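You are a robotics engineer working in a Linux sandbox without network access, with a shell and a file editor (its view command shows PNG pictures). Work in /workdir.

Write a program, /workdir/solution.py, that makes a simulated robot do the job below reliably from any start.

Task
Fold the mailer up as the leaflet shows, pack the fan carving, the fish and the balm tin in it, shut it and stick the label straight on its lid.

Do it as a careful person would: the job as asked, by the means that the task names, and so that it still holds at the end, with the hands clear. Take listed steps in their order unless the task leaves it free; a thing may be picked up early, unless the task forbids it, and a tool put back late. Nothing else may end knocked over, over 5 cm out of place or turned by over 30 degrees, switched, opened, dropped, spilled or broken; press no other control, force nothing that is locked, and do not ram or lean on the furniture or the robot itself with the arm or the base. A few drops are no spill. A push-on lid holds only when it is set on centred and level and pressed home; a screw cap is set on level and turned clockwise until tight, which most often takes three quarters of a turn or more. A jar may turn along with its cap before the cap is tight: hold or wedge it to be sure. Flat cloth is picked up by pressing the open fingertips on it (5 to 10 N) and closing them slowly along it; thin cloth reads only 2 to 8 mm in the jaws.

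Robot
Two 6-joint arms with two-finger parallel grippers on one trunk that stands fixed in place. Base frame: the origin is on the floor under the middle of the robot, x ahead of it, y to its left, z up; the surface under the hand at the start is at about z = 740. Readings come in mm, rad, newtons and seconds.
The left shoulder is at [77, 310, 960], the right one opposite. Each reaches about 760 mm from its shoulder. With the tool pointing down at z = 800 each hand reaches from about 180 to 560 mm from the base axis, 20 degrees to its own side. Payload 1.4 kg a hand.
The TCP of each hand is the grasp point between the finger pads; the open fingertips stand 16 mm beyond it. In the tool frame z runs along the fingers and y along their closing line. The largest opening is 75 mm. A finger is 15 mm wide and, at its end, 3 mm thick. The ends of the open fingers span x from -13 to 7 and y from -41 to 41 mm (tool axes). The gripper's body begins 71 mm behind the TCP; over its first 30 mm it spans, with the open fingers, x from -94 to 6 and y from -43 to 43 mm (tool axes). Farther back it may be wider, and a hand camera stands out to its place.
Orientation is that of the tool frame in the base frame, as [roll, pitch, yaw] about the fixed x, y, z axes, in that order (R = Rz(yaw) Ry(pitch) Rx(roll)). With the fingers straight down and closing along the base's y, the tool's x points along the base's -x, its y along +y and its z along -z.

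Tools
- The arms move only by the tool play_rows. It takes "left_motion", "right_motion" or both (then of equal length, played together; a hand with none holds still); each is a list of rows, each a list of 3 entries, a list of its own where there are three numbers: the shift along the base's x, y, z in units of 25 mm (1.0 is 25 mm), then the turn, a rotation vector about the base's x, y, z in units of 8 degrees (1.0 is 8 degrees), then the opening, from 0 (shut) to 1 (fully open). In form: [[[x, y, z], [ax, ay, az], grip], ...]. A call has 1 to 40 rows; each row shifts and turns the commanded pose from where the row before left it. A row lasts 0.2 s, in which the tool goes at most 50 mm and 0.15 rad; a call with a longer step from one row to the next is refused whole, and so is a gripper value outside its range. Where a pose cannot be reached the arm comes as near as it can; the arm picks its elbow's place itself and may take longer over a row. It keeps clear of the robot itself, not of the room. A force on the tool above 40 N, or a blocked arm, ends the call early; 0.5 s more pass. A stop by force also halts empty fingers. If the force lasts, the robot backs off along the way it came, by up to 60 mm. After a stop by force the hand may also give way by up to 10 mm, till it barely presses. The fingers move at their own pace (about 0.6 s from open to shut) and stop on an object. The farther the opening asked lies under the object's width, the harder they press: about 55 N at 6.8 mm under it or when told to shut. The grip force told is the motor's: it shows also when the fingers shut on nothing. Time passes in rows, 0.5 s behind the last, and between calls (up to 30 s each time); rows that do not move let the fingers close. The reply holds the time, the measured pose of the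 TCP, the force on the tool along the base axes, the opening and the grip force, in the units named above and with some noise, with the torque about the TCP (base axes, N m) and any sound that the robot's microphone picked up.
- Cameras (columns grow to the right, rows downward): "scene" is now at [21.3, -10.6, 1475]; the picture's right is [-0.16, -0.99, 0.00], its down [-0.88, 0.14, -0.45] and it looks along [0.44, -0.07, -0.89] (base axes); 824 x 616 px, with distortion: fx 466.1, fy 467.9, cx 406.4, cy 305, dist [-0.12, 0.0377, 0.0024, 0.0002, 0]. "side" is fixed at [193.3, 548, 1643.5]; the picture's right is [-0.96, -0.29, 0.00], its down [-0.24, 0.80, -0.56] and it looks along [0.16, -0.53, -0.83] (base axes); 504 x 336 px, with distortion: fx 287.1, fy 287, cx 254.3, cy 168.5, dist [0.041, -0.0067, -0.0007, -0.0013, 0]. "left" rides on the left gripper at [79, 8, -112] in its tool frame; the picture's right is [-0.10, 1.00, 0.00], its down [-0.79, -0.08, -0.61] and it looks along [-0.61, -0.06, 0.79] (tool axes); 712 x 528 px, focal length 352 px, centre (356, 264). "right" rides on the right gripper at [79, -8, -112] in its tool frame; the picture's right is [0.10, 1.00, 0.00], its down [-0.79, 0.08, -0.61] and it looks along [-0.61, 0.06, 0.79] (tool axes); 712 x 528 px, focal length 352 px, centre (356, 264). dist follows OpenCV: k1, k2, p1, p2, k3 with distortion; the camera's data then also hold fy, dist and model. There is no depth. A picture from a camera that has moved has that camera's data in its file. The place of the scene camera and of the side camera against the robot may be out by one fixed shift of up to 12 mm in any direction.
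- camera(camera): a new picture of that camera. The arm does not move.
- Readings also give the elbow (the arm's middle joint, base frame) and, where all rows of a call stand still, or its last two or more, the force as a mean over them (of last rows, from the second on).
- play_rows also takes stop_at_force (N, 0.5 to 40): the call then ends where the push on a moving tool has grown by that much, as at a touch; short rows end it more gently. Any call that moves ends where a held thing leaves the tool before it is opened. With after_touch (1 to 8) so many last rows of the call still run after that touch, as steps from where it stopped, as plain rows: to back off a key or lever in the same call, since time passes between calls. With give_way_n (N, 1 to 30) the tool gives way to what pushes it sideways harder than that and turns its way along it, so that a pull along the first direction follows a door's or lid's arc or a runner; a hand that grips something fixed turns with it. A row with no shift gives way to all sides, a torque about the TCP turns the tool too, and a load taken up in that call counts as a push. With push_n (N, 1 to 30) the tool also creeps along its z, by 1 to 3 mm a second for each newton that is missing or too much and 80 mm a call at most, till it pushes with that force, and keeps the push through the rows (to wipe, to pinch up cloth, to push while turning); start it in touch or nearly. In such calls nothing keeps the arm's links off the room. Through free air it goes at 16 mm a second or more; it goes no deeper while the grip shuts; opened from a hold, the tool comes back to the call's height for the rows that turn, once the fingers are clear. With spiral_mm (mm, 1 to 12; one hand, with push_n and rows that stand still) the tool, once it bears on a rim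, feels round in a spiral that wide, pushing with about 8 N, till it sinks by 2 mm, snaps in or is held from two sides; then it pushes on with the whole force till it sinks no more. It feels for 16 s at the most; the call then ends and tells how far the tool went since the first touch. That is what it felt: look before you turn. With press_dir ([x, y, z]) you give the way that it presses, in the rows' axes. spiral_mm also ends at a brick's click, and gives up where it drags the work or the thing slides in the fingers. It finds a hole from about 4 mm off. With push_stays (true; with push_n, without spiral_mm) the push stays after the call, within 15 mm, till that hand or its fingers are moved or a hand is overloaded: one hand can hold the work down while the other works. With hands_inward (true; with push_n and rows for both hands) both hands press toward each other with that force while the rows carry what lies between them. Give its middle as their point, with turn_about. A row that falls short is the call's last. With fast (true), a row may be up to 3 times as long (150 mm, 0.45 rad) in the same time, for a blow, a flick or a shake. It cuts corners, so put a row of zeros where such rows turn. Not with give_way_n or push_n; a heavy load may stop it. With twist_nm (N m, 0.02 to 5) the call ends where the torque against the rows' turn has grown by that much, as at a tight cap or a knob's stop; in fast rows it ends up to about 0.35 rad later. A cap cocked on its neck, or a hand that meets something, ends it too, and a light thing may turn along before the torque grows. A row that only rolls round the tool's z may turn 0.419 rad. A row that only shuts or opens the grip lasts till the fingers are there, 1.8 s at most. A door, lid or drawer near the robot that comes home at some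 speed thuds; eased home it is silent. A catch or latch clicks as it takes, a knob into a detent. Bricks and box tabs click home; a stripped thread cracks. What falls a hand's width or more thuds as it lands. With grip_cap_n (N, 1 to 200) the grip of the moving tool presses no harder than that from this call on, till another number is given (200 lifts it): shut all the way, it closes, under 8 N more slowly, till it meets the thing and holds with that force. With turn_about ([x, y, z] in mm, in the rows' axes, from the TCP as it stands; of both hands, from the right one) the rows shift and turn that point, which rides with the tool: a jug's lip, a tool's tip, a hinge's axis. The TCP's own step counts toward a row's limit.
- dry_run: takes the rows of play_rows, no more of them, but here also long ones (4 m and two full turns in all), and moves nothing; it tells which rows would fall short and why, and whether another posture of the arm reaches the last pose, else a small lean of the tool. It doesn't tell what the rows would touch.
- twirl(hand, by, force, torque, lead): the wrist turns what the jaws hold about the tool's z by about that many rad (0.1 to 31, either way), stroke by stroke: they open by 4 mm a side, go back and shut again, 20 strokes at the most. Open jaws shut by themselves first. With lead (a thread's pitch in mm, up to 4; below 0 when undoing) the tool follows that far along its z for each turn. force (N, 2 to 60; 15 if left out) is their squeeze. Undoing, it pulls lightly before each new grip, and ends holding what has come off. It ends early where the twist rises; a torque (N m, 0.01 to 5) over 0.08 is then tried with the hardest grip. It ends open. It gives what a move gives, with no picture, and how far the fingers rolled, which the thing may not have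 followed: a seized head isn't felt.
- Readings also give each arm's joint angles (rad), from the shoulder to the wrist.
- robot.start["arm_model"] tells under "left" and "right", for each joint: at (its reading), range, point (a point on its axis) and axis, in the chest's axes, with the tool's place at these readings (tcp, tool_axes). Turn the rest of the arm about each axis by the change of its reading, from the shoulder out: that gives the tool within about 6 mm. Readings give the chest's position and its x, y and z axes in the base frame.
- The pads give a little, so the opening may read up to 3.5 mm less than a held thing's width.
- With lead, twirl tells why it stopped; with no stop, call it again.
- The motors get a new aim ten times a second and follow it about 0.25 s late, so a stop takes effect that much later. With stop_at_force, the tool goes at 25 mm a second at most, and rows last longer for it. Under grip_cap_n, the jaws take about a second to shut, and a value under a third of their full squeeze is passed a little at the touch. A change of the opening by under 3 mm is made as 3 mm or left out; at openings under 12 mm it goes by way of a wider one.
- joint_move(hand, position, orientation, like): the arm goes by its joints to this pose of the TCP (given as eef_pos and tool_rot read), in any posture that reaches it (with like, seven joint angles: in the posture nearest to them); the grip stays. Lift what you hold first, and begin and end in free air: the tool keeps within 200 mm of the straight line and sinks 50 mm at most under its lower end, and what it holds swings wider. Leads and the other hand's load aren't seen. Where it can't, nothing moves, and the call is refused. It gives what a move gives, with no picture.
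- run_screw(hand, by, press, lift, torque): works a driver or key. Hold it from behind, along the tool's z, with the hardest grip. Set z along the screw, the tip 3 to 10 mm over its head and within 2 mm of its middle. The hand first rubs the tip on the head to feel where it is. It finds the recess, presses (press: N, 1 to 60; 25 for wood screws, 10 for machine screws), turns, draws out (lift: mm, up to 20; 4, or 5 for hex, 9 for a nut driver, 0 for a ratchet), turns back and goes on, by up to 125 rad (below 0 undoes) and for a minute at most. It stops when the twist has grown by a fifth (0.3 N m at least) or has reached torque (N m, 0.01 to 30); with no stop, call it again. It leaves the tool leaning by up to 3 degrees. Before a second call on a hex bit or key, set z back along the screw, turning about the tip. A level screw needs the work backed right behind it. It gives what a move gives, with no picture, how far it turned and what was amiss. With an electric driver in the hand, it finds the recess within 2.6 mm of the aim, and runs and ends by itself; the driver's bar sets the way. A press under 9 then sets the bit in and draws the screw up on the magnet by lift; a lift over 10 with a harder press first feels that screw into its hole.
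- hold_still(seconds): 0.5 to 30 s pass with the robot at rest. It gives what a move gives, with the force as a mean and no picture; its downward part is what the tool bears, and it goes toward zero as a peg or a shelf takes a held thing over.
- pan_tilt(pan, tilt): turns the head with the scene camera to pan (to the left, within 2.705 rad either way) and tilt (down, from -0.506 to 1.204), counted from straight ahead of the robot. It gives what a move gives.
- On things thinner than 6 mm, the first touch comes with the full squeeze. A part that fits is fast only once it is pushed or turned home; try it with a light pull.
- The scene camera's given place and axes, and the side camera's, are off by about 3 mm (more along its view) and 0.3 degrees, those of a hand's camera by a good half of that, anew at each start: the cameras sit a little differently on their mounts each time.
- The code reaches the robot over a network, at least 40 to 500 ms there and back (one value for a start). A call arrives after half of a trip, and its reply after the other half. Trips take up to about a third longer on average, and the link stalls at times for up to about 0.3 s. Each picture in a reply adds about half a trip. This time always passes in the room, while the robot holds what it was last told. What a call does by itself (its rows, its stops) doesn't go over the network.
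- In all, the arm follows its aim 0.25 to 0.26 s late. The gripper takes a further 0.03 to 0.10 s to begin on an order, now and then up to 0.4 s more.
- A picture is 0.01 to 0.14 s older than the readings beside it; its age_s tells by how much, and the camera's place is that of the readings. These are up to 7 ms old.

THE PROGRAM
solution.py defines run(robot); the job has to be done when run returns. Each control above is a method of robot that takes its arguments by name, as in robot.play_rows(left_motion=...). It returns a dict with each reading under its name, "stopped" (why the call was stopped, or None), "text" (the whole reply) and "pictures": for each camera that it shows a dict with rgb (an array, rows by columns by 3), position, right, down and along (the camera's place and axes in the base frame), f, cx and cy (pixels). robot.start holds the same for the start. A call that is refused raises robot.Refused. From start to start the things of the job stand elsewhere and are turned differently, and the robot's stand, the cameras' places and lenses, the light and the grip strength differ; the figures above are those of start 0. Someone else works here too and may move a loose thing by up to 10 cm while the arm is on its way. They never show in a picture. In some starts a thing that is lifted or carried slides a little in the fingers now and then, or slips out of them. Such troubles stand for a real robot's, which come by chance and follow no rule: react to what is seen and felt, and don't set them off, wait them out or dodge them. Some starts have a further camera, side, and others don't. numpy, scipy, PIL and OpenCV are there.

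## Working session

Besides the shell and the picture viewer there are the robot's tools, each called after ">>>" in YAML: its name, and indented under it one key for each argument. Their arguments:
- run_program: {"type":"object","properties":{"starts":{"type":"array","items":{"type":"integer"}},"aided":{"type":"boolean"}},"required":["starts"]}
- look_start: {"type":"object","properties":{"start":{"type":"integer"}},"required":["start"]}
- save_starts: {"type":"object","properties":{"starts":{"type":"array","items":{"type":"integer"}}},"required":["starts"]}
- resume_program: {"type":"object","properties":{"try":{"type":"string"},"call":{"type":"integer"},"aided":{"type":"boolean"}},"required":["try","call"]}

Start 0 reads:
clock: 0.0
left_eef_pos: [270.7, 449.8, 955.1]
left_tool_rot: [3.138, -0.007, -3.132]
left_wrist_force: [0.7, 0.5, 0.7]
left_moment: [0.04, 0.04, -0.02]
left_finger_gap: 75.0
left_finger_force: 0.0
left_joint angles: [-0.529, 0.098, 0.0, 1.822, 1.225, 1.578, -0.518]
left_elbow: [99.9, 322.9, 1222.9]
right_eef_pos: [341.0, -202.9, 956.6]
right_tool_rot: [-3.138, 0.009, -3.133]
right_wrist_force: [-0.1, 0.2, 0.0]
right_moment: [-0.05, -0.03, -0.02]
right_finger_gap: 75.0
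right_finger_force: 0.1
right_joint angles: [0.295, 0.253, 0.0, 1.632, 1.251, 1.578, 0.286]
right_elbow: [141.9, -275.1, 1216.0]
chest position: [0.2, 0.0, 960.0]
chest axes: [[1.0, 0.0, 0.0], [0.0, 1.0, 0.0], [0.0, 0.0, 1.0]]
head pan, tilt: [-0.157, 1.107]
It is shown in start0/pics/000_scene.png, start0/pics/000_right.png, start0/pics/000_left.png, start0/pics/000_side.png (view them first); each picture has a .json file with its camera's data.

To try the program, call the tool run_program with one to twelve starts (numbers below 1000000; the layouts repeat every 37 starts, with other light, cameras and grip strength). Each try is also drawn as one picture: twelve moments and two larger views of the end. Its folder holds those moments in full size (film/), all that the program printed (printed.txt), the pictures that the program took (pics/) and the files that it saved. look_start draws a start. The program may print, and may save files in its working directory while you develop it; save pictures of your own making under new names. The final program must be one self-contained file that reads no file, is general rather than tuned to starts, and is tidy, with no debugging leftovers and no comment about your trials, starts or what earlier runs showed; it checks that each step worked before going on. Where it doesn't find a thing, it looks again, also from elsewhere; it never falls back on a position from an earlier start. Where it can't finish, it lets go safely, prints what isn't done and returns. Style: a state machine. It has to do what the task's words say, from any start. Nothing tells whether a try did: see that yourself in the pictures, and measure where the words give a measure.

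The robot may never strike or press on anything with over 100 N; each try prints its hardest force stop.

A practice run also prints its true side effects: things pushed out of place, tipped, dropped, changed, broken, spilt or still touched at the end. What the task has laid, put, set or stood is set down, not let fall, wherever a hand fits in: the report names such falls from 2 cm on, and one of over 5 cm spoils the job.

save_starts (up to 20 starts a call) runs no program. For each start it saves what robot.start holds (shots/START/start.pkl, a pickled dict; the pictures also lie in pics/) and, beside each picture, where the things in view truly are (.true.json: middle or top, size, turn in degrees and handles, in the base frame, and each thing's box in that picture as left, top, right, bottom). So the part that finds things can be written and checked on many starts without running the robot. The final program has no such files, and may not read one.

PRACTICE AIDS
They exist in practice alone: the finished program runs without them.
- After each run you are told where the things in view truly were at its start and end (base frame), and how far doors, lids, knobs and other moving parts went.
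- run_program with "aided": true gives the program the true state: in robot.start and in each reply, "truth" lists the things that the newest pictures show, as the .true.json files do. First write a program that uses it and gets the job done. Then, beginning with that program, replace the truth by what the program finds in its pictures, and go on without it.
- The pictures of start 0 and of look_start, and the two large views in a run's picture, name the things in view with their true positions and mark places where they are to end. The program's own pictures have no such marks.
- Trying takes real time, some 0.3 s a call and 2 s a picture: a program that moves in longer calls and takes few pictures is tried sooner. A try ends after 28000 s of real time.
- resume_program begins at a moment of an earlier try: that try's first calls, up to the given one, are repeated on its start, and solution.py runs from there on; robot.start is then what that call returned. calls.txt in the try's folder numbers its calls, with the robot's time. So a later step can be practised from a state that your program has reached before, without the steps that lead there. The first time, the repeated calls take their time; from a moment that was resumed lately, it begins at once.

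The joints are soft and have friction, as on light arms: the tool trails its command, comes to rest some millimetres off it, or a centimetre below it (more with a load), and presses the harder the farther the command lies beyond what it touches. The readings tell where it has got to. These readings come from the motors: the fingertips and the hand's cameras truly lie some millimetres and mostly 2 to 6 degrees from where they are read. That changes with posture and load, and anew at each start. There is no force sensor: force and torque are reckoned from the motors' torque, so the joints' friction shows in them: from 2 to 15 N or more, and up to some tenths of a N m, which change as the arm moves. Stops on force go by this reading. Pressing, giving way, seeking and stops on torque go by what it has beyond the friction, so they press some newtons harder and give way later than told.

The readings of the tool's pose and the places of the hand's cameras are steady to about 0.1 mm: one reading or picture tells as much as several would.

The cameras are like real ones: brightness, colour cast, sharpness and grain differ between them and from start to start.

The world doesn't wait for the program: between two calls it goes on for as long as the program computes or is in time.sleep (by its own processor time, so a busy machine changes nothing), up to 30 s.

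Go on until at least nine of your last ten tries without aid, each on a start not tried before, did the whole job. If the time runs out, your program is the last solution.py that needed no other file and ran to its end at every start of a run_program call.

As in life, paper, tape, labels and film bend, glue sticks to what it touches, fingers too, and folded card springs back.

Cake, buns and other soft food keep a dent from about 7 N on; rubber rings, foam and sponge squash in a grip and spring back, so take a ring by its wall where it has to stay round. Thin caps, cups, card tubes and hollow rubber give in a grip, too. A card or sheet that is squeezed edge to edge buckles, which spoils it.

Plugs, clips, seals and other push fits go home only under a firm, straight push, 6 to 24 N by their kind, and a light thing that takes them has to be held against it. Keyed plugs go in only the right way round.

```bash
cd /workdir; ls -laR . | head -50; cat start0/pics/*.json; nproc; free -g; python3 -V
```

```text
.:
total 16
drwxr-xr-x  4 agent agent 4096 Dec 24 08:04 .
drwxr-xr-x 22 root  root  4096 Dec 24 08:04 ..
drwxr-xr-x  2 agent agent 4096 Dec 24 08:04 pics
drwxr-xr-x  3 agent agent 4096 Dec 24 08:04 start0

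./pics:
total 8
drwxr-xr-x 2 agent agent 4096 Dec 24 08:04 .
drwxr-xr-x 4 agent agent 4096 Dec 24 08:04 ..

./start0:
total 12
drwxr-xr-x 3 agent agent 4096 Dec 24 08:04 .
drwxr-xr-x 4 agent agent 4096 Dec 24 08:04 ..
drwxr-xr-x 2 agent agent 4096 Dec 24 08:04 pics

./start0/pics:
total 1780
drwxr-xr-x 2 agent agent   4096 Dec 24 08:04 .
drwxr-xr-x 3 agent agent   4096 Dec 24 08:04 ..
-rw-r--r-- 1 agent agent    197 Jan  1  1970 000_left.json
-rw-r--r-- 1 agent agent 422680 Jan  1  1970 000_left.png
-rw-r--r-- 1 agent agent    197 Jan  1  1970 000_right.json
-rw-r--r-- 1 agent agent 435226 Jan  1  1970 000_right.png
-rw-r--r-- 1 agent agent    270 Jan  1  1970 000_scene.json
-rw-r--r-- 1 agent agent 677992 Jan  1  1970 000_scene.png
-rw-r--r-- 1 agent agent    276 Jan  1  1970 000_side.json
-rw-r--r-- 1 agent agent 251780 Jan  1  1970 000_side.png
{"position": [192.9, 456.8, 1068.7], "right": [0.0869, 0.9962, 0.0037], "down": [0.7916, -0.0712, 0.6069], "along": [0.6049, -0.0499, -0.7947], "f": 352.0, "cx": 356.0, "cy": 264.0, "age_s": 0.032}{"position": [260.1, -210.9, 1067.5], "right": [-0.1067, 0.9943, -0.0043], "down": [0.7807, 0.0865, 0.619], "along": [0.6158, 0.0626, -0.7855], "f": 352.0, "cx": 356.0, "cy": 264.0, "age_s": 0.015}{"position": [21.3, -10.6, 1475.0], "right": [-0.1567, -0.9877, 0.0], "down": [-0.8828, 0.14, -0.4483], "along": [0.4428, -0.0702, -0.8939], "f": 466.1, "cx": 406.4, "cy": 305.0, "fy": 467.9, "dist": [-0.12, 0.0377, 0.0024, 0.0002, 0], "model": "radial", "age_s": 0.022}{"position": [193.3, 548.0, 1643.5], "right": [-0.9582, -0.2862, 0.0], "down": [-0.2378, 0.7959, -0.5567], "along": [0.1594, -0.5334, -0.8307], "f": 287.1, "cx": 254.3, "cy": 168.5, "fy": 287.0, "dist": [0.041, -0.0067, -0.0007, -0.0013, 0], "model": "radial", "age_s": 0.084}2
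               total        used        free      shared  buff/cache   available
Mem:               3           0           3           0           0           3
Swap:              0           0           0
Python 3.13.15
```

View /workdir/start0/pics/000_scene.png

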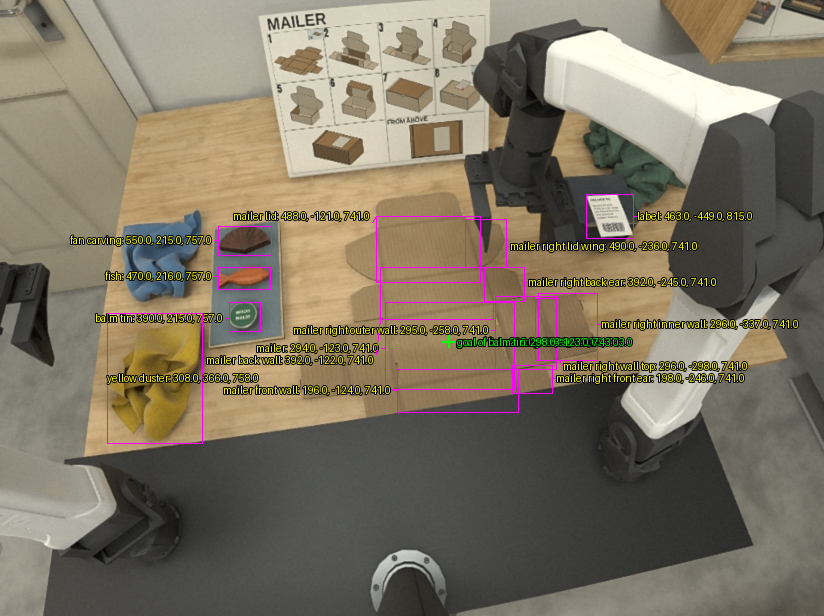

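View /workdir/start0/pics/000_right.png

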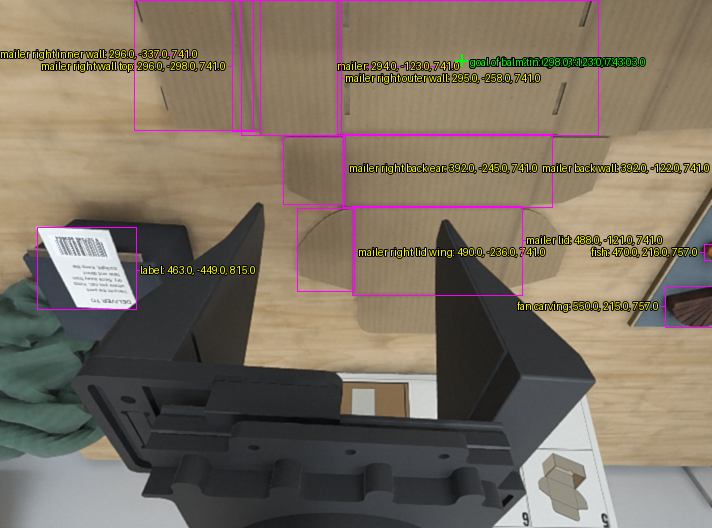

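View /workdir/start0/pics/000_left.png

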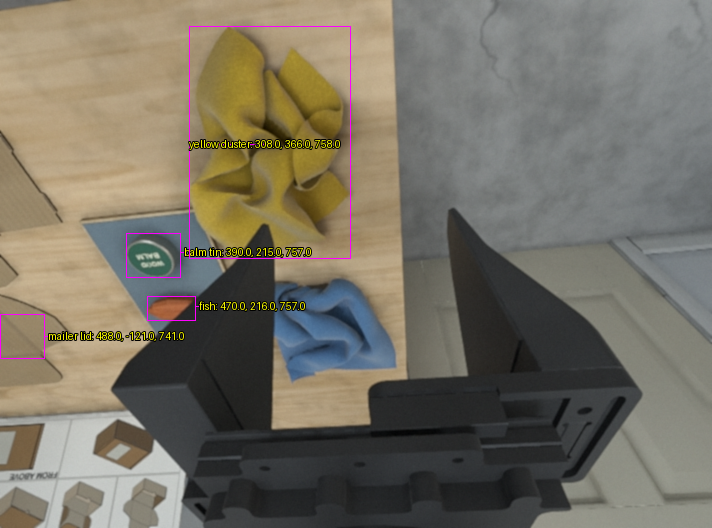

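View /workdir/start0/pics/000_side.png

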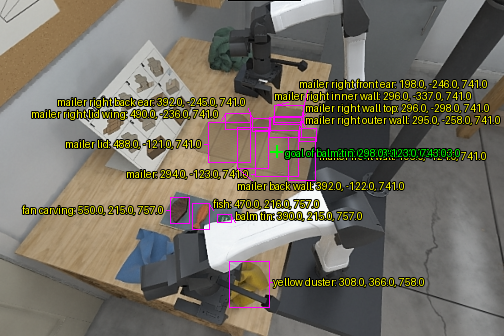

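>>> save_starts:
  starts: [0,1,2,3,4,5,6,7,8,9,10,11,12,13,14,15,16,17,18,19]

```text
shots/0: start.pkl, pics/000_scene.true.json, pics/000_right.true.json, pics/000_left.true.json, pics/000_side.true.json
shots/1: start.pkl, pics/000_scene.true.json, pics/000_right.true.json, pics/000_left.true.json, pics/000_side.true.json
shots/2: start.pkl, pics/000_scene.true.json, pics/000_right.true.json, pics/000_left.true.json, pics/000_side.true.json
shots/3: start.pkl, pics/000_scene.true.json, pics/000_right.true.json, pics/000_left.true.json, pics/000_side.true.json
shots/4: start.pkl, pics/000_scene.true.json, pics/000_right.true.json, pics/000_left.true.json, pics/000_side.true.json
shots/5: start.pkl, pics/000_scene.true.json, pics/000_right.true.json, pics/000_left.true.json, pics/000_side.true.json
shots/6: start.pkl, pics/000_scene.true.json, pics/000_right.true.json, pics/000_left.true.json, pics/000_side.true.json
shots/7: start.pkl, pics/000_scene.true.json, pics/000_right.true.json, pics/000_left.true.json, pics/000_side.true.json
shots/8: start.pkl, pics/000_scene.true.json, pics/000_right.true.json, pics/000_left.true.json, pics/000_side.true.json
shots/9: start.pkl, pics/000_scene.true.json, pics/000_right.true.json, pics/000_left.true.json, pics/000_side.true.json
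shots/10: start.pkl, pics/000_scene.true.json, pics/000_right.true.json, pics/000_left.true.json, pics/000_side.true.json
shots/11: start.pkl, pics/000_scene.true.json, pics/000_right.true.json, pics/000_left.true.json, pics/000_side.true.json
shots/12: start.pkl, pics/000_scene.true.json, pics/000_right.true.json, pics/000_left.true.json, pics/000_side.true.json
shots/13: start.pkl, pics/000_scene.true.json, pics/000_right.true.json, pics/000_left.true.json, pics/000_side.true.json
shots/14: start.pkl, pics/000_scene.true.json, pics/000_right.true.json, pics/000_left.true.json, pics/000_side.true.json
shots/15: start.pkl, pics/000_scene.true.json, pics/000_right.true.json, pics/000_left.true.json, pics/000_side.true.json
shots/16: start.pkl, pics/000_scene.true.json, pics/000_right.true.json, pics/000_left.true.json, pics/000_side.true.json
shots/17: start.pkl, pics/000_scene.true.json, pics/000_right.true.json, pics/000_left.true.json, pics/000_side.true.json
shots/18: start.pkl, pics/000_scene.true.json, pics/000_right.true.json, pics/000_left.true.json, pics/000_side.true.json
shots/19: start.pkl, pics/000_scene.true.json, pics/000_right.true.json, pics/000_left.true.json, pics/000_side.true.json
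```

>>> save_starts:
  starts: [20,21,22,23,24,25,26,27,28,29,30,31,32,33,34,35,36]

```text
shots/20: start.pkl, pics/000_scene.true.json, pics/000_right.true.json, pics/000_left.true.json, pics/000_side.true.json
shots/21: start.pkl, pics/000_scene.true.json, pics/000_right.true.json, pics/000_left.true.json, pics/000_side.true.json
shots/22: start.pkl, pics/000_scene.true.json, pics/000_right.true.json, pics/000_left.true.json, pics/000_side.true.json
shots/23: start.pkl, pics/000_scene.true.json, pics/000_right.true.json, pics/000_left.true.json, pics/000_side.true.json
shots/24: start.pkl, pics/000_scene.true.json, pics/000_right.true.json, pics/000_left.true.json, pics/000_side.true.json
shots/25: start.pkl, pics/000_scene.true.json, pics/000_right.true.json, pics/000_left.true.json, pics/000_side.true.json
shots/26: start.pkl, pics/000_scene.true.json, pics/000_right.true.json, pics/000_left.true.json, pics/000_side.true.json
shots/27: start.pkl, pics/000_scene.true.json, pics/000_right.true.json, pics/000_left.true.json, pics/000_side.true.json
shots/28: start.pkl, pics/000_scene.true.json, pics/000_right.true.json, pics/000_left.true.json, pics/000_side.true.json
shots/29: start.pkl, pics/000_scene.true.json, pics/000_right.true.json, pics/000_left.true.json, pics/000_side.true.json
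shots/30: start.pkl, pics/000_scene.true.json, pics/000_right.true.json, pics/000_left.true.json, pics/000_side.true.json
shots/31: start.pkl, pics/000_scene.true.json, pics/000_right.true.json, pics/000_left.true.json, pics/000_side.true.json
shots/32: start.pkl, pics/000_scene.true.json, pics/000_right.true.json, pics/000_left.true.json, pics/000_side.true.json
shots/33: start.pkl, pics/000_scene.true.json, pics/000_right.true.json, pics/000_left.true.json, pics/000_side.true.json
shots/34: start.pkl, pics/000_scene.true.json, pics/000_right.true.json, pics/000_left.true.json, pics/000_side.true.json
shots/35: start.pkl, pics/000_scene.true.json, pics/000_right.true.json, pics/000_left.true.json, pics/000_side.true.json
shots/36: start.pkl, pics/000_scene.true.json, pics/000_right.true.json, pics/000_left.true.json, pics/000_side.true.json
```

```bash
cd /workdir; ls shots/0 shots/0/pics; cat shots/0/pics/000_scene.true.json; echo; python3 -c "
import pickle,pprint
s=pickle.load(open('shots/0/start.pkl','rb'))
for k,v in s.items():
    if k=='pictures':
        for c,p in v.items(): print(c,{a:(b if a!='rgb' else b.shape) for a,b in p.items()})
    else: print(k, v)
"; pip list 2>/dev/null
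```

```text
shots/0:
pics
start.pkl

shots/0/pics:
000_left.json
000_left.png
000_left.true.json
000_right.json
000_right.png
000_right.true.json
000_scene.json
000_scene.png
000_scene.true.json
000_side.json
000_side.png
000_side.true.json
{"time_s": 0.0, "things": [{"name": "mailer", "centre": [294.0, -123.0, 741.0], "size": [196.0, 123.0, 3.0], "yaw": -89.0, "tilt": 0, "foot_top_z": [740.0, 743.0], "box": [385, 302, 514, 389]}, {"name": "fan carving", "centre": [550.0, 215.0, 757.0], "size": [97.0, 54.0, 16.0], "yaw": -90.0, "tilt": 0, "foot_top_z": [749.0, 765.0], "box": [218, 226, 271, 255]}, {"name": "mailer inside", "top": [298.0, -123.0, 743.0], "size": [152.0, 96.0], "yaw": -89.0}, {"name": "fish", "centre": [470.0, 216.0, 757.0], "size": [92.0, 35.0, 17.0], "yaw": -90.0, "tilt": 0, "foot_top_z": [749.0, 766.0], "box": [218, 267, 270, 289]}, {"name": "balm tin", "centre": [390.0, 215.0, 757.0], "size": [49.0, 49.0, 16.0], "yaw": -90.0, "tilt": 0, "foot_top_z": [749.0, 765.0], "box": [229, 302, 260, 331]}, {"name": "label", "centre": [463.0, -449.0, 815.0], "size": [60.0, 90.0, 0.0], "yaw": -93.0, "tilt": 0, "foot_top_z": [814.0, 816.0], "box": [586, 194, 633, 238]}, {"name": "yellow duster", "centre": [308.0, 366.0, 758.0], "corners": [[209.0, 347.0, 744.0], [409.0, 299.0, 741.0], [390.0, 405.0, 753.0], [230.0, 416.0, 741.0]], "top_z": 802.0, "own_corners": [[218.0, 404.0, 741.0], [199.0, 359.0, 741.0], [398.0, 365.0, 741.0], [348.0, 435.0, 743.0]], "lies_open": 0.31, "box": [107, 313, 202, 443]}, {"name": "mailer right back ear", "centre": [392.0, -245.0, 741.0], "handles": [[388.0, -267.0, 741.0]], "moves": "turns", "axis": [-1.0, -0.01, 0.0], "pivot": [394.0, -217.0, 741.0], "now": 0.0, "shut_open": [90.0, 0.0], "box": [484, 267, 524, 301]}, {"name": "mailer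 right outer wall", "centre": [295.0, -258.0, 741.0], "moves": "turns", "axis": [-1.0, -0.01, 0.0], "pivot": [295.0, -221.0, 741.0], "now": 0.0, "shut_open": [90.0, 0.0], "box": [495, 296, 556, 369]}, {"name": "mailer back wall", "centre": [392.0, -122.0, 741.0], "moves": "turns", "axis": [0.01, -1.0, 0.0], "pivot": [355.0, -122.0, 741.0], "now": -0.0, "shut_open": [90.0, 0.0], "box": [380, 267, 493, 319]}, {"name": "mailer right wall top", "centre": [296.0, -298.0, 741.0], "moves": "turns", "axis": [-1.0, -0.01, 0.0], "pivot": [295.0, -294.0, 741.0], "now": 0.0, "shut_open": [90.0, 0.0], "box": [535, 298, 559, 360]}, {"name": "mailer right inner wall", "centre": [296.0, -337.0, 741.0], "handles": [[296.0, -365.0, 741.0]], "moves": "turns", "axis": [-1.0, -0.01, 0.0], "pivot": [296.0, -301.0, 741.0], "now": 0.0, "shut_open": [90.0, 0.0], "box": [538, 293, 597, 360]}, {"name": "mailer right front ear", "centre": [198.0, -246.0, 741.0], "handles": [[202.0, -268.0, 741.0]], "moves": "turns", "axis": [-1.0, -0.01, 0.0], "pivot": [196.0, -219.0, 741.0], "now": -0.0, "shut_open": [90.0, 0.0], "box": [512, 365, 552, 393]}, {"name": "mailer right lid wing", "centre": [490.0, -236.0, 741.0], "handles": [[502.0, -264.0, 741.0]], "moves": "turns", "axis": [-1.0, -0.01, 0.0], "pivot": [488.0, -208.0, 741.0], "now": 0.0, "shut_open": [90.0, 0.0], "box": [465, 219, 506, 267]}, {"name": "mailer front wall", "centre": [196.0, -124.0, 741.0], "moves": "turns", "axis": [-0.01, 1.0, 0.0], "pivot": [232.0, -123.0, 741.0], "now": 0.0, "shut_open": [90.0, 0.0], "box": [397, 369, 518, 412]}, {"name": "mailer lid", "centre": [488.0, -121.0, 741.0], "moves": "turns", "axis": [0.01, -1.0, 0.0], "pivot": [428.0, -122.0, 741.0], "now": -0.0, "shut_open": [90.0, 0.0], "box": [376, 216, 480, 282]}]}
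stopped None
text clock: 0.0
left_eef_pos: [270.7, 449.8, 955.1]
left_tool_rot: [3.138, -0.007, -3.132]
left_wrist_force: [0.7, 0.5, 0.7]
left_moment: [0.04, 0.04, -0.02]
left_finger_gap: 75.0
left_finger_force: 0.0
left_joint angles: [-0.529, 0.098, 0.0, 1.822, 1.225, 1.578, -0.518]
left_elbow: [99.9, 322.9, 1222.9]
right_eef_pos: [341.0, -202.9, 956.6]
right_tool_rot: [-3.138, 0.009, -3.133]
right_wrist_force: [-0.1, 0.2, 0.0]
right_moment: [-0.05, -0.03, -0.02]
right_finger_gap: 75.0
right_finger_force: 0.1
right_joint angles: [0.295, 0.253, 0.0, 1.632, 1.251, 1.578, 0.286]
right_elbow: [141.9, -275.1, 1216.0]
chest position: [0.2, 0.0, 960.0]
chest axes: [[1.0, 0.0, 0.0], [0.0, 1.0, 0.0], [0.0, 0.0, 1.0]]
head pan, tilt: [-0.157, 1.107]
clock 0.0
left_eef_pos [270.7, 449.8, 955.1]
left_tool_rot [3.138, -0.007, -3.132]
left_wrist_force [0.7, 0.5, 0.7]
left_moment [0.04, 0.04, -0.02]
left_finger_gap 75.0
left_finger_force 0.0
left_joint angles [-0.529, 0.098, 0.0, 1.822, 1.225, 1.578, -0.518]
left_elbow [99.9, 322.9, 1222.9]
right_eef_pos [341.0, -202.9, 956.6]
right_tool_rot [-3.138, 0.009, -3.133]
right_wrist_force [-0.1, 0.2, 0.0]
right_moment [-0.05, -0.03, -0.02]
right_finger_gap 75.0
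right_finger_force 0.1
right_joint angles [0.295, 0.253, 0.0, 1.632, 1.251, 1.578, 0.286]
right_elbow [141.9, -275.1, 1216.0]
chest position [0.2, 0.0, 960.0]
chest axes [[1.0, 0.0, 0.0], [0.0, 1.0, 0.0], [0.0, 0.0, 1.0]]
head pan, tilt [-0.157, 1.107]
scene {'position': array([  21.3,  -10.6, 1475. ]), 'right': array([-0.1567, -0.9877,  0.    ]), 'down': array([-0.8828,  0.14  , -0.4483]), 'along': array([ 0.4428, -0.0702, -0.8939]), 'f': 466.1, 'cx': 406.4, 'cy': 305.0, 'fy': 467.9, 'dist': array([-0.12  ,  0.0377,  0.0024,  0.0002,  0.    ]), 'model': 'radial', 'age_s': 0.022, 'rgb': (616, 824, 3)}
right {'position': array([ 260.1, -210.9, 1067.5]), 'right': array([-0.1067,  0.9943, -0.0043]), 'down': array([0.7807, 0.0865, 0.619 ]), 'along': array([ 0.6158,  0.0626, -0.7855]), 'f': 352.0, 'cx': 356.0, 'cy': 264.0, 'age_s': 0.015, 'rgb': (528, 712, 3)}
left {'position': array([ 192.9,  456.8, 1068.7]), 'right': array([0.0869, 0.9962, 0.0037]), 'down': array([ 0.7916, -0.0712,  0.6069]), 'along': array([ 0.6049, -0.0499, -0.7947]), 'f': 352.0, 'cx': 356.0, 'cy': 264.0, 'age_s': 0.032, 'rgb': (528, 712, 3)}
side {'position': array([ 193.3,  548. , 1643.5]), 'right': array([-0.9582, -0.2862,  0.    ]), 'down': array([-0.2378,  0.7959, -0.5567]), 'along': array([ 0.1594, -0.5334, -0.8307]), 'f': 287.1, 'cx': 254.3, 'cy': 168.5, 'fy': 287.0, 'dist': array([ 0.041 , -0.0067, -0.0007, -0.0013,  0.    ]), 'model': 'radial', 'age_s': 0.084, 'rgb': (336, 504, 3)}
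arm_model {'left': {'at': [-0.52883, 0.09844, 0.0, 1.82195, 1.22522, 1.57725, -0.51854], 'range': [[-2.58309, 3.01942], [-1.53589, 2.05949], [0.0, 0.0], [0.03491, 3.05433], [-1.53589, 1.53589], [0.03491, 3.10669], [-2.05949, 2.05949]], 'point': [[60.0, 300.0, -40.9], [77.3, 310.1, 0.0], [77.3, 310.1, 0.0], [99.7, 323.2, 262.7], [316.2, 449.7, 235.1], [350.0, 469.5, 161.0], [315.6, 449.7, 125.9]], 'axis': [[0.0, 0.0, -1.0], [-0.5046, 0.8634, 0.0], [0.0, 0.0, 0.0], [-0.5046, 0.8634, 0.0], [-0.5046, 0.8634, 0.0], [0.8634, 0.5046, -0.0042], [0.0069, -0.0035, 1.0]], 'slides': [False, False, False, False, False, False, False], 'tcp': [270.7, 449.7, -4.8], 'tool_axes': [[-0.9999, -0.0104, 0.0069], [-0.0104, 0.9999, 0.0036], [-0.0069, 0.0035, -1.0]]}, 'right': {'at': [0.29461, 0.25237, 0.0, 1.63153, 1.25105, 1.57725, 0.28571], 'range': [[-2.58309, 3.01942], [-1.53589, 2.05949], [0.0, 0.0], [0.03491, 3.05433], [-1.53589, 1.53589], [0.03491, 3.10669], [-2.05949, 2.05949]], 'point': [[60.0, -300.0, -40.9], [79.1, -294.2, 0.0], [79.1, -294.2, 0.0], [142.2, -275.0, 255.6], [382.9, -202.0, 237.3], [421.2, -190.4, 163.5], [383.7, -202.0, 128.0]], 'axis': [[0.0, 0.0, 1.0], [-0.2904, 0.9569, 0.0], [0.0, 0.0, 0.0], [-0.2904, 0.9569, 0.0], [-0.2904, 0.9569, 0.0], [-0.9569, -0.2904, -0.0067], [0.0083, -0.0043, -1.0]], 'slides': [False, False, False, False, False, False, False], 'tcp': [340.8, -202.9, -3.4], 'tool_axes': [[-0.9999, -0.0089, -0.0083], [-0.0089, 1.0, -0.0043], [0.0083, -0.0043, -1.0]]}}
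```

```bash
cd /workdir; cat > tool_sheet.py <<'E'
import pickle,cv2,numpy as np,sys
ims=[]
for i in range(37):
    s=pickle.load(open(f'shots/{i}/start.pkl','rb'))
    im=s['pictures']['scene']['rgb'][:,:,::-1]
    print(i,im.shape,list(s['pictures']),s['head pan, tilt'],s['left_eef_pos'],s['right_eef_pos'],s['chest position'],s['pictures']['scene']['position'],s['pictures']['scene']['f'], s['pictures']['left']['f'],s['pictures']['left']['rgb'].shape)
    im=cv2.resize(im,(520,390),interpolation=cv2.INTER_AREA).copy()
    cv2.putText(im,str(i),(5,25),0,0.9,(0,0,255),2)
    ims.append(im)
ims+= [ims[0]*0]*11
for k in range(3):
    g=np.vstack([np.hstack(ims[k*12+r*3:k*12+r*3+3]) for r in range(4)])
    cv2.imwrite(f'/tmp/sheet{k}.jpg',g)
s=pickle.load(open(f'shots/0/start.pkl','rb'))
im=s['pictures']['scene']['rgb'][:,:,::-1]
cv2.imwrite('/tmp/a.png',cv2.resize(im[0:190,250:500],None,fx=5,fy=5,interpolation=cv2.INTER_CUBIC))
cv2.imwrite('/tmp/b.png',cv2.resize(im[170:440,270:660],None,fx=3.5,fy=3.5,interpolation=cv2.INTER_CUBIC))
E
python3 tool_sheet.py; python3 -c "
import importlib
for m in ['mujoco','matplotlib','torch','sklearn','skimage','numba','scipy','cv2']:
    try: print(m, importlib.import_module(m).__version__)
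    except Exception as e: print(m,'no')
"; which gcc g++ cc
```

```text
0 (616, 824, 3) ['scene', 'right', 'left', 'side'] [-0.157, 1.107] [270.7, 449.8, 955.1] [341.0, -202.9, 956.6] [0.2, 0.0, 960.0] [  21.3  -10.6 1475. ] 466.1 352.0 (528, 712, 3)
1 (616, 824, 3) ['scene', 'right', 'left', 'side'] [-0.033, 0.983] [253.7, 473.2, 993.7] [312.8, -118.5, 957.1] [0.1, -0.3, 960.0] [  31.4   -2.6 1484. ] 357.3 352.0 (528, 712, 3)
2 (616, 824, 3) ['scene', 'right', 'left', 'side'] [-0.017, 1.007] [230.9, 492.5, 1003.4] [317.6, -104.3, 957.1] [-0.1, -0.1, 960.0] [ 2.9700e+01 -1.3000e+00  1.4821e+03] 441.9 352.0 (528, 712, 3)
3 (616, 824, 3) ['scene', 'right', 'left', 'side'] [-0.209, 0.986] [285.1, 424.8, 995.8] [327.7, -220.3, 956.7] [0.1, -0.1, 959.9] [  29.6  -16.  1483.8] 358.5 352.0 (528, 712, 3)
4 (616, 824, 3) ['scene', 'right', 'left', 'side'] [0.042, 1.089] [279.2, 572.0, 956.3] [271.9, -36.4, 989.1] [-0.1, 0.2, 960.0] [  23.3    2.9 1476.1] 410.1 352.0 (528, 712, 3)
5 (616, 824, 3) ['scene', 'right', 'left', 'side'] [0.033, 1.103] [335.3, 210.8, 956.2] [273.5, -26.0, 956.6] [0.0, 0.1, 959.9] [  22.3    2.3 1475.2] 415.9 352.0 (528, 712, 3)
6 (616, 824, 3) ['scene', 'right', 'left', 'side'] [0.019, 1.049] [284.1, 568.7, 957.0] [264.2, -68.8, 1009.1] [-0.1, 0.2, 959.9] [2.6500e+01 1.4000e+00 1.4791e+03] 468.3 352.0 (528, 712, 3)
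7 (616, 824, 3) ['scene', 'right', 'left', 'side'] [-0.098, 1.075] [344.1, 247.4, 956.3] [262.1, -75.5, 1006.8] [0.0, -0.3, 959.9] [  24.2   -6.9 1477.2] 374.8 352.0 (528, 712, 3)
8 (616, 824, 3) ['scene', 'right', 'left', 'side'] [-0.009, 1.091] [327.8, 223.1, 990.1] [321.5, -94.4, 956.9] [0.1, -0.0, 960.1] [ 2.3300e+01 -7.0000e-01  1.4761e+03] 423.8 352.0 (528, 712, 3)
9 (616, 824, 3) ['scene', 'right', 'left', 'side'] [0.052, 1.068] [318.3, 237.1, 993.4] [265.2, -74.3, 1008.9] [0.0, 0.0, 959.9] [  24.9    3.7 1477.7] 389.6 352.0 (528, 712, 3)
10 (616, 824, 3) ['scene', 'right', 'left', 'side'] [-0.073, 1.094] [226.3, 502.3, 984.3] [267.8, -60.9, 956.7] [-0.0, -0.0, 960.0] [  22.8   -5.  1475.8] 391.4 352.0 (528, 712, 3)
11 (616, 824, 3) ['scene', 'right', 'left', 'side'] [-0.077, 1.115] [222.7, 497.8, 1003.1] [267.8, -51.6, 956.8] [-0.0, -0.1, 960.1] [  21.1   -5.1 1474.4] 449.9 352.0 (528, 712, 3)
12 (616, 824, 3) ['scene', 'right', 'left', 'side'] [0.072, 1.021] [251.1, 474.2, 1007.8] [269.2, -447.7, 1012.1] [-0.0, 0.1, 960.0] [  28.4    5.4 1481.1] 378.1 352.0 (528, 712, 3)
13 (616, 824, 3) ['scene', 'right', 'left', 'side'] [-0.11, 1.058] [311.1, 544.3, 956.7] [259.7, -82.0, 998.9] [0.1, -0.1, 959.9] [  25.3   -7.9 1478.3] 465.6 352.0 (528, 712, 3)
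14 (616, 824, 3) ['scene', 'right', 'left', 'side'] [-0.023, 1.121] [356.8, 218.2, 977.8] [263.7, -70.4, 1013.3] [-0.1, -0.0, 960.1] [  20.9   -1.5 1474. ] 401.6 352.0 (528, 712, 3)
15 (616, 824, 3) ['scene', 'right', 'left', 'side'] [-0.168, 1.058] [336.3, 211.0, 956.3] [305.2, -135.4, 956.6] [0.0, 0.1, 960.1] [  24.9  -11.9 1478.4] 422.6 352.0 (528, 712, 3)
16 (616, 824, 3) ['scene', 'right', 'left', 'side'] [-0.028, 1.124] [333.3, 215.7, 995.4] [270.4, -51.5, 956.5] [0.1, -0.0, 960.1] [  20.6   -1.9 1473.8] 457.4 352.0 (528, 712, 3)
17 (616, 824, 3) ['scene', 'right', 'left', 'side'] [-0.028, 1.065] [250.5, 470.9, 991.0] [305.4, -135.2, 956.9] [0.1, 0.1, 960.2] [  25.2   -2.  1477.9] 366.8 352.0 (528, 712, 3)
18 (616, 824, 3) ['scene', 'right', 'left', 'side'] [-0.063, 0.977] [252.1, 473.8, 955.7] [265.1, -448.7, 1017.2] [-0.0, -0.1, 960.1] [  31.7   -4.9 1484.5] 396.6 352.0 (528, 712, 3)
19 (616, 824, 3) ['scene', 'right', 'left', 'side'] [0.098, 1.15] [342.1, 261.2, 956.2] [273.2, 3.2, 957.1] [-0.2, -0.0, 960.2] [  18.2    6.3 1472.1] 357.7 352.0 (528, 712, 3)
20 (616, 824, 3) ['scene', 'right', 'left', 'side'] [-0.199, 1.056] [283.8, 422.3, 954.2] [353.3, -261.7, 956.5] [0.1, 0.1, 960.0] [  24.5  -14.2 1478.5] 383.3 352.0 (528, 712, 3)
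21 (616, 824, 3) ['scene', 'right', 'left', 'side'] [0.047, 1.145] [309.0, 247.4, 982.8] [270.7, -50.3, 956.5] [0.0, -0.0, 960.2] [  18.8    3.1 1472.5] 361.5 352.0 (528, 712, 3)
22 (616, 824, 3) ['scene', 'right', 'left', 'side'] [-0.028, 1.061] [210.2, 510.2, 1006.6] [272.3, -22.0, 956.9] [0.1, 0.1, 960.0] [  25.6   -2.  1478.2] 415.3 352.0 (528, 712, 3)
23 (616, 824, 3) ['scene', 'right', 'left', 'side'] [-0.066, 1.079] [320.1, 230.5, 956.6] [267.6, -52.4, 957.1] [-0.0, -0.0, 960.0] [  24.    -4.7 1476.9] 407.3 352.0 (528, 712, 3)
24 (616, 824, 3) ['scene', 'right', 'left', 'side'] [0.016, 1.108] [334.1, 215.1, 956.4] [323.0, -83.6, 957.2] [-0.1, 0.1, 960.2] [2.1900e+01 1.0000e+00 1.4748e+03] 399.2 352.0 (528, 712, 3)
25 (616, 824, 3) ['scene', 'right', 'left', 'side'] [-0.14, 1.201] [227.7, 500.2, 955.3] [326.1, -77.1, 956.9] [-0.0, -0.1, 960.0] [  13.6   -8.4 1469. ] 387.1 352.0 (528, 712, 3)
26 (616, 824, 3) ['scene', 'right', 'left', 'side'] [-0.236, 1.091] [266.0, 451.3, 954.9] [295.6, -159.4, 1020.5] [0.1, -0.0, 960.2] [  21.4  -16.2 1476.1] 369.7 352.0 (528, 712, 3)
27 (616, 824, 3) ['scene', 'right', 'left', 'side'] [0.124, 1.063] [324.1, 228.0, 984.5] [273.0, -5.0, 957.2] [-0.1, 0.0, 960.0] [  24.8    8.8 1478. ] 429.0 352.0 (528, 712, 3)
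28 (616, 824, 3) ['scene', 'right', 'left', 'side'] [-0.15, 0.983] [268.5, 448.7, 994.4] [312.9, -121.1, 956.7] [0.1, -0.1, 960.1] [  30.5  -11.6 1484.1] 446.9 352.0 (528, 712, 3)
29 (616, 824, 3) ['scene', 'right', 'left', 'side'] [-0.269, 0.979] [284.6, 424.9, 995.5] [343.1, -264.9, 956.5] [-0.0, -0.1, 960.1] [  28.9  -20.6 1484.3] 403.9 352.0 (528, 712, 3)
30 (616, 824, 3) ['scene', 'right', 'left', 'side'] [-0.024, 1.091] [349.2, 249.8, 956.4] [271.4, -43.7, 956.6] [0.1, -0.0, 959.9] [  23.3   -1.7 1476.1] 464.3 352.0 (528, 712, 3)
31 (616, 824, 3) ['scene', 'right', 'left', 'side'] [-0.246, 0.902] [267.5, 450.4, 954.7] [305.6, -139.5, 956.8] [-0.1, 0.1, 960.1] [  34.3  -20.2 1490.4] 357.9 352.0 (528, 712, 3)
32 (616, 824, 3) ['scene', 'right', 'left', 'side'] [-0.12, 1.117] [249.2, 477.6, 1009.2] [322.2, -94.2, 956.8] [0.0, 0.0, 960.2] [  20.8   -8.  1474.3] 448.4 352.0 (528, 712, 3)
33 (616, 824, 3) ['scene', 'right', 'left', 'side'] [-0.223, 1.201] [267.9, 451.9, 955.8] [345.1, -196.1, 956.4] [-0.1, -0.0, 960.0] [  12.7  -13.3 1468.9] 351.9 352.0 (528, 712, 3)
34 (616, 824, 3) ['scene', 'right', 'left', 'side'] [-0.192, 1.002] [251.2, 474.9, 1001.8] [322.6, -86.5, 957.2] [0.1, -0.1, 960.1] [  28.7  -14.5 1482.5] 439.8 352.0 (528, 712, 3)
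35 (616, 824, 3) ['scene', 'right', 'left', 'side'] [-0.298, 1.031] [347.2, 192.2, 956.4] [314.0, -118.3, 984.7] [0.0, 0.1, 960.0] [  24.6  -21.7 1480.4] 366.7 352.0 (528, 712, 3)
36 (616, 824, 3) ['scene', 'right', 'left', 'side'] [-0.061, 0.972] [251.5, 470.8, 978.2] [315.5, -109.9, 957.2] [-0.1, -0.1, 960.1] [  32.1   -4.8 1484.8] 455.8 352.0 (528, 712, 3)
mujoco 3.10.0
matplotlib no
torch no
sklearn no
skimage no
numba no
scipy 1.16.1
cv2 4.12.0which: no gcc in (/usr/local/sbin:/usr/local/bin:/usr/sbin:/usr/bin:/sbin:/bin)
which: no g++ in (/usr/local/sbin:/usr/local/bin:/usr/sbin:/usr/bin:/sbin:/bin)
which: no cc in (/usr/local/sbin:/usr/local/bin:/usr/sbin:/usr/bin:/sbin:/bin)
```

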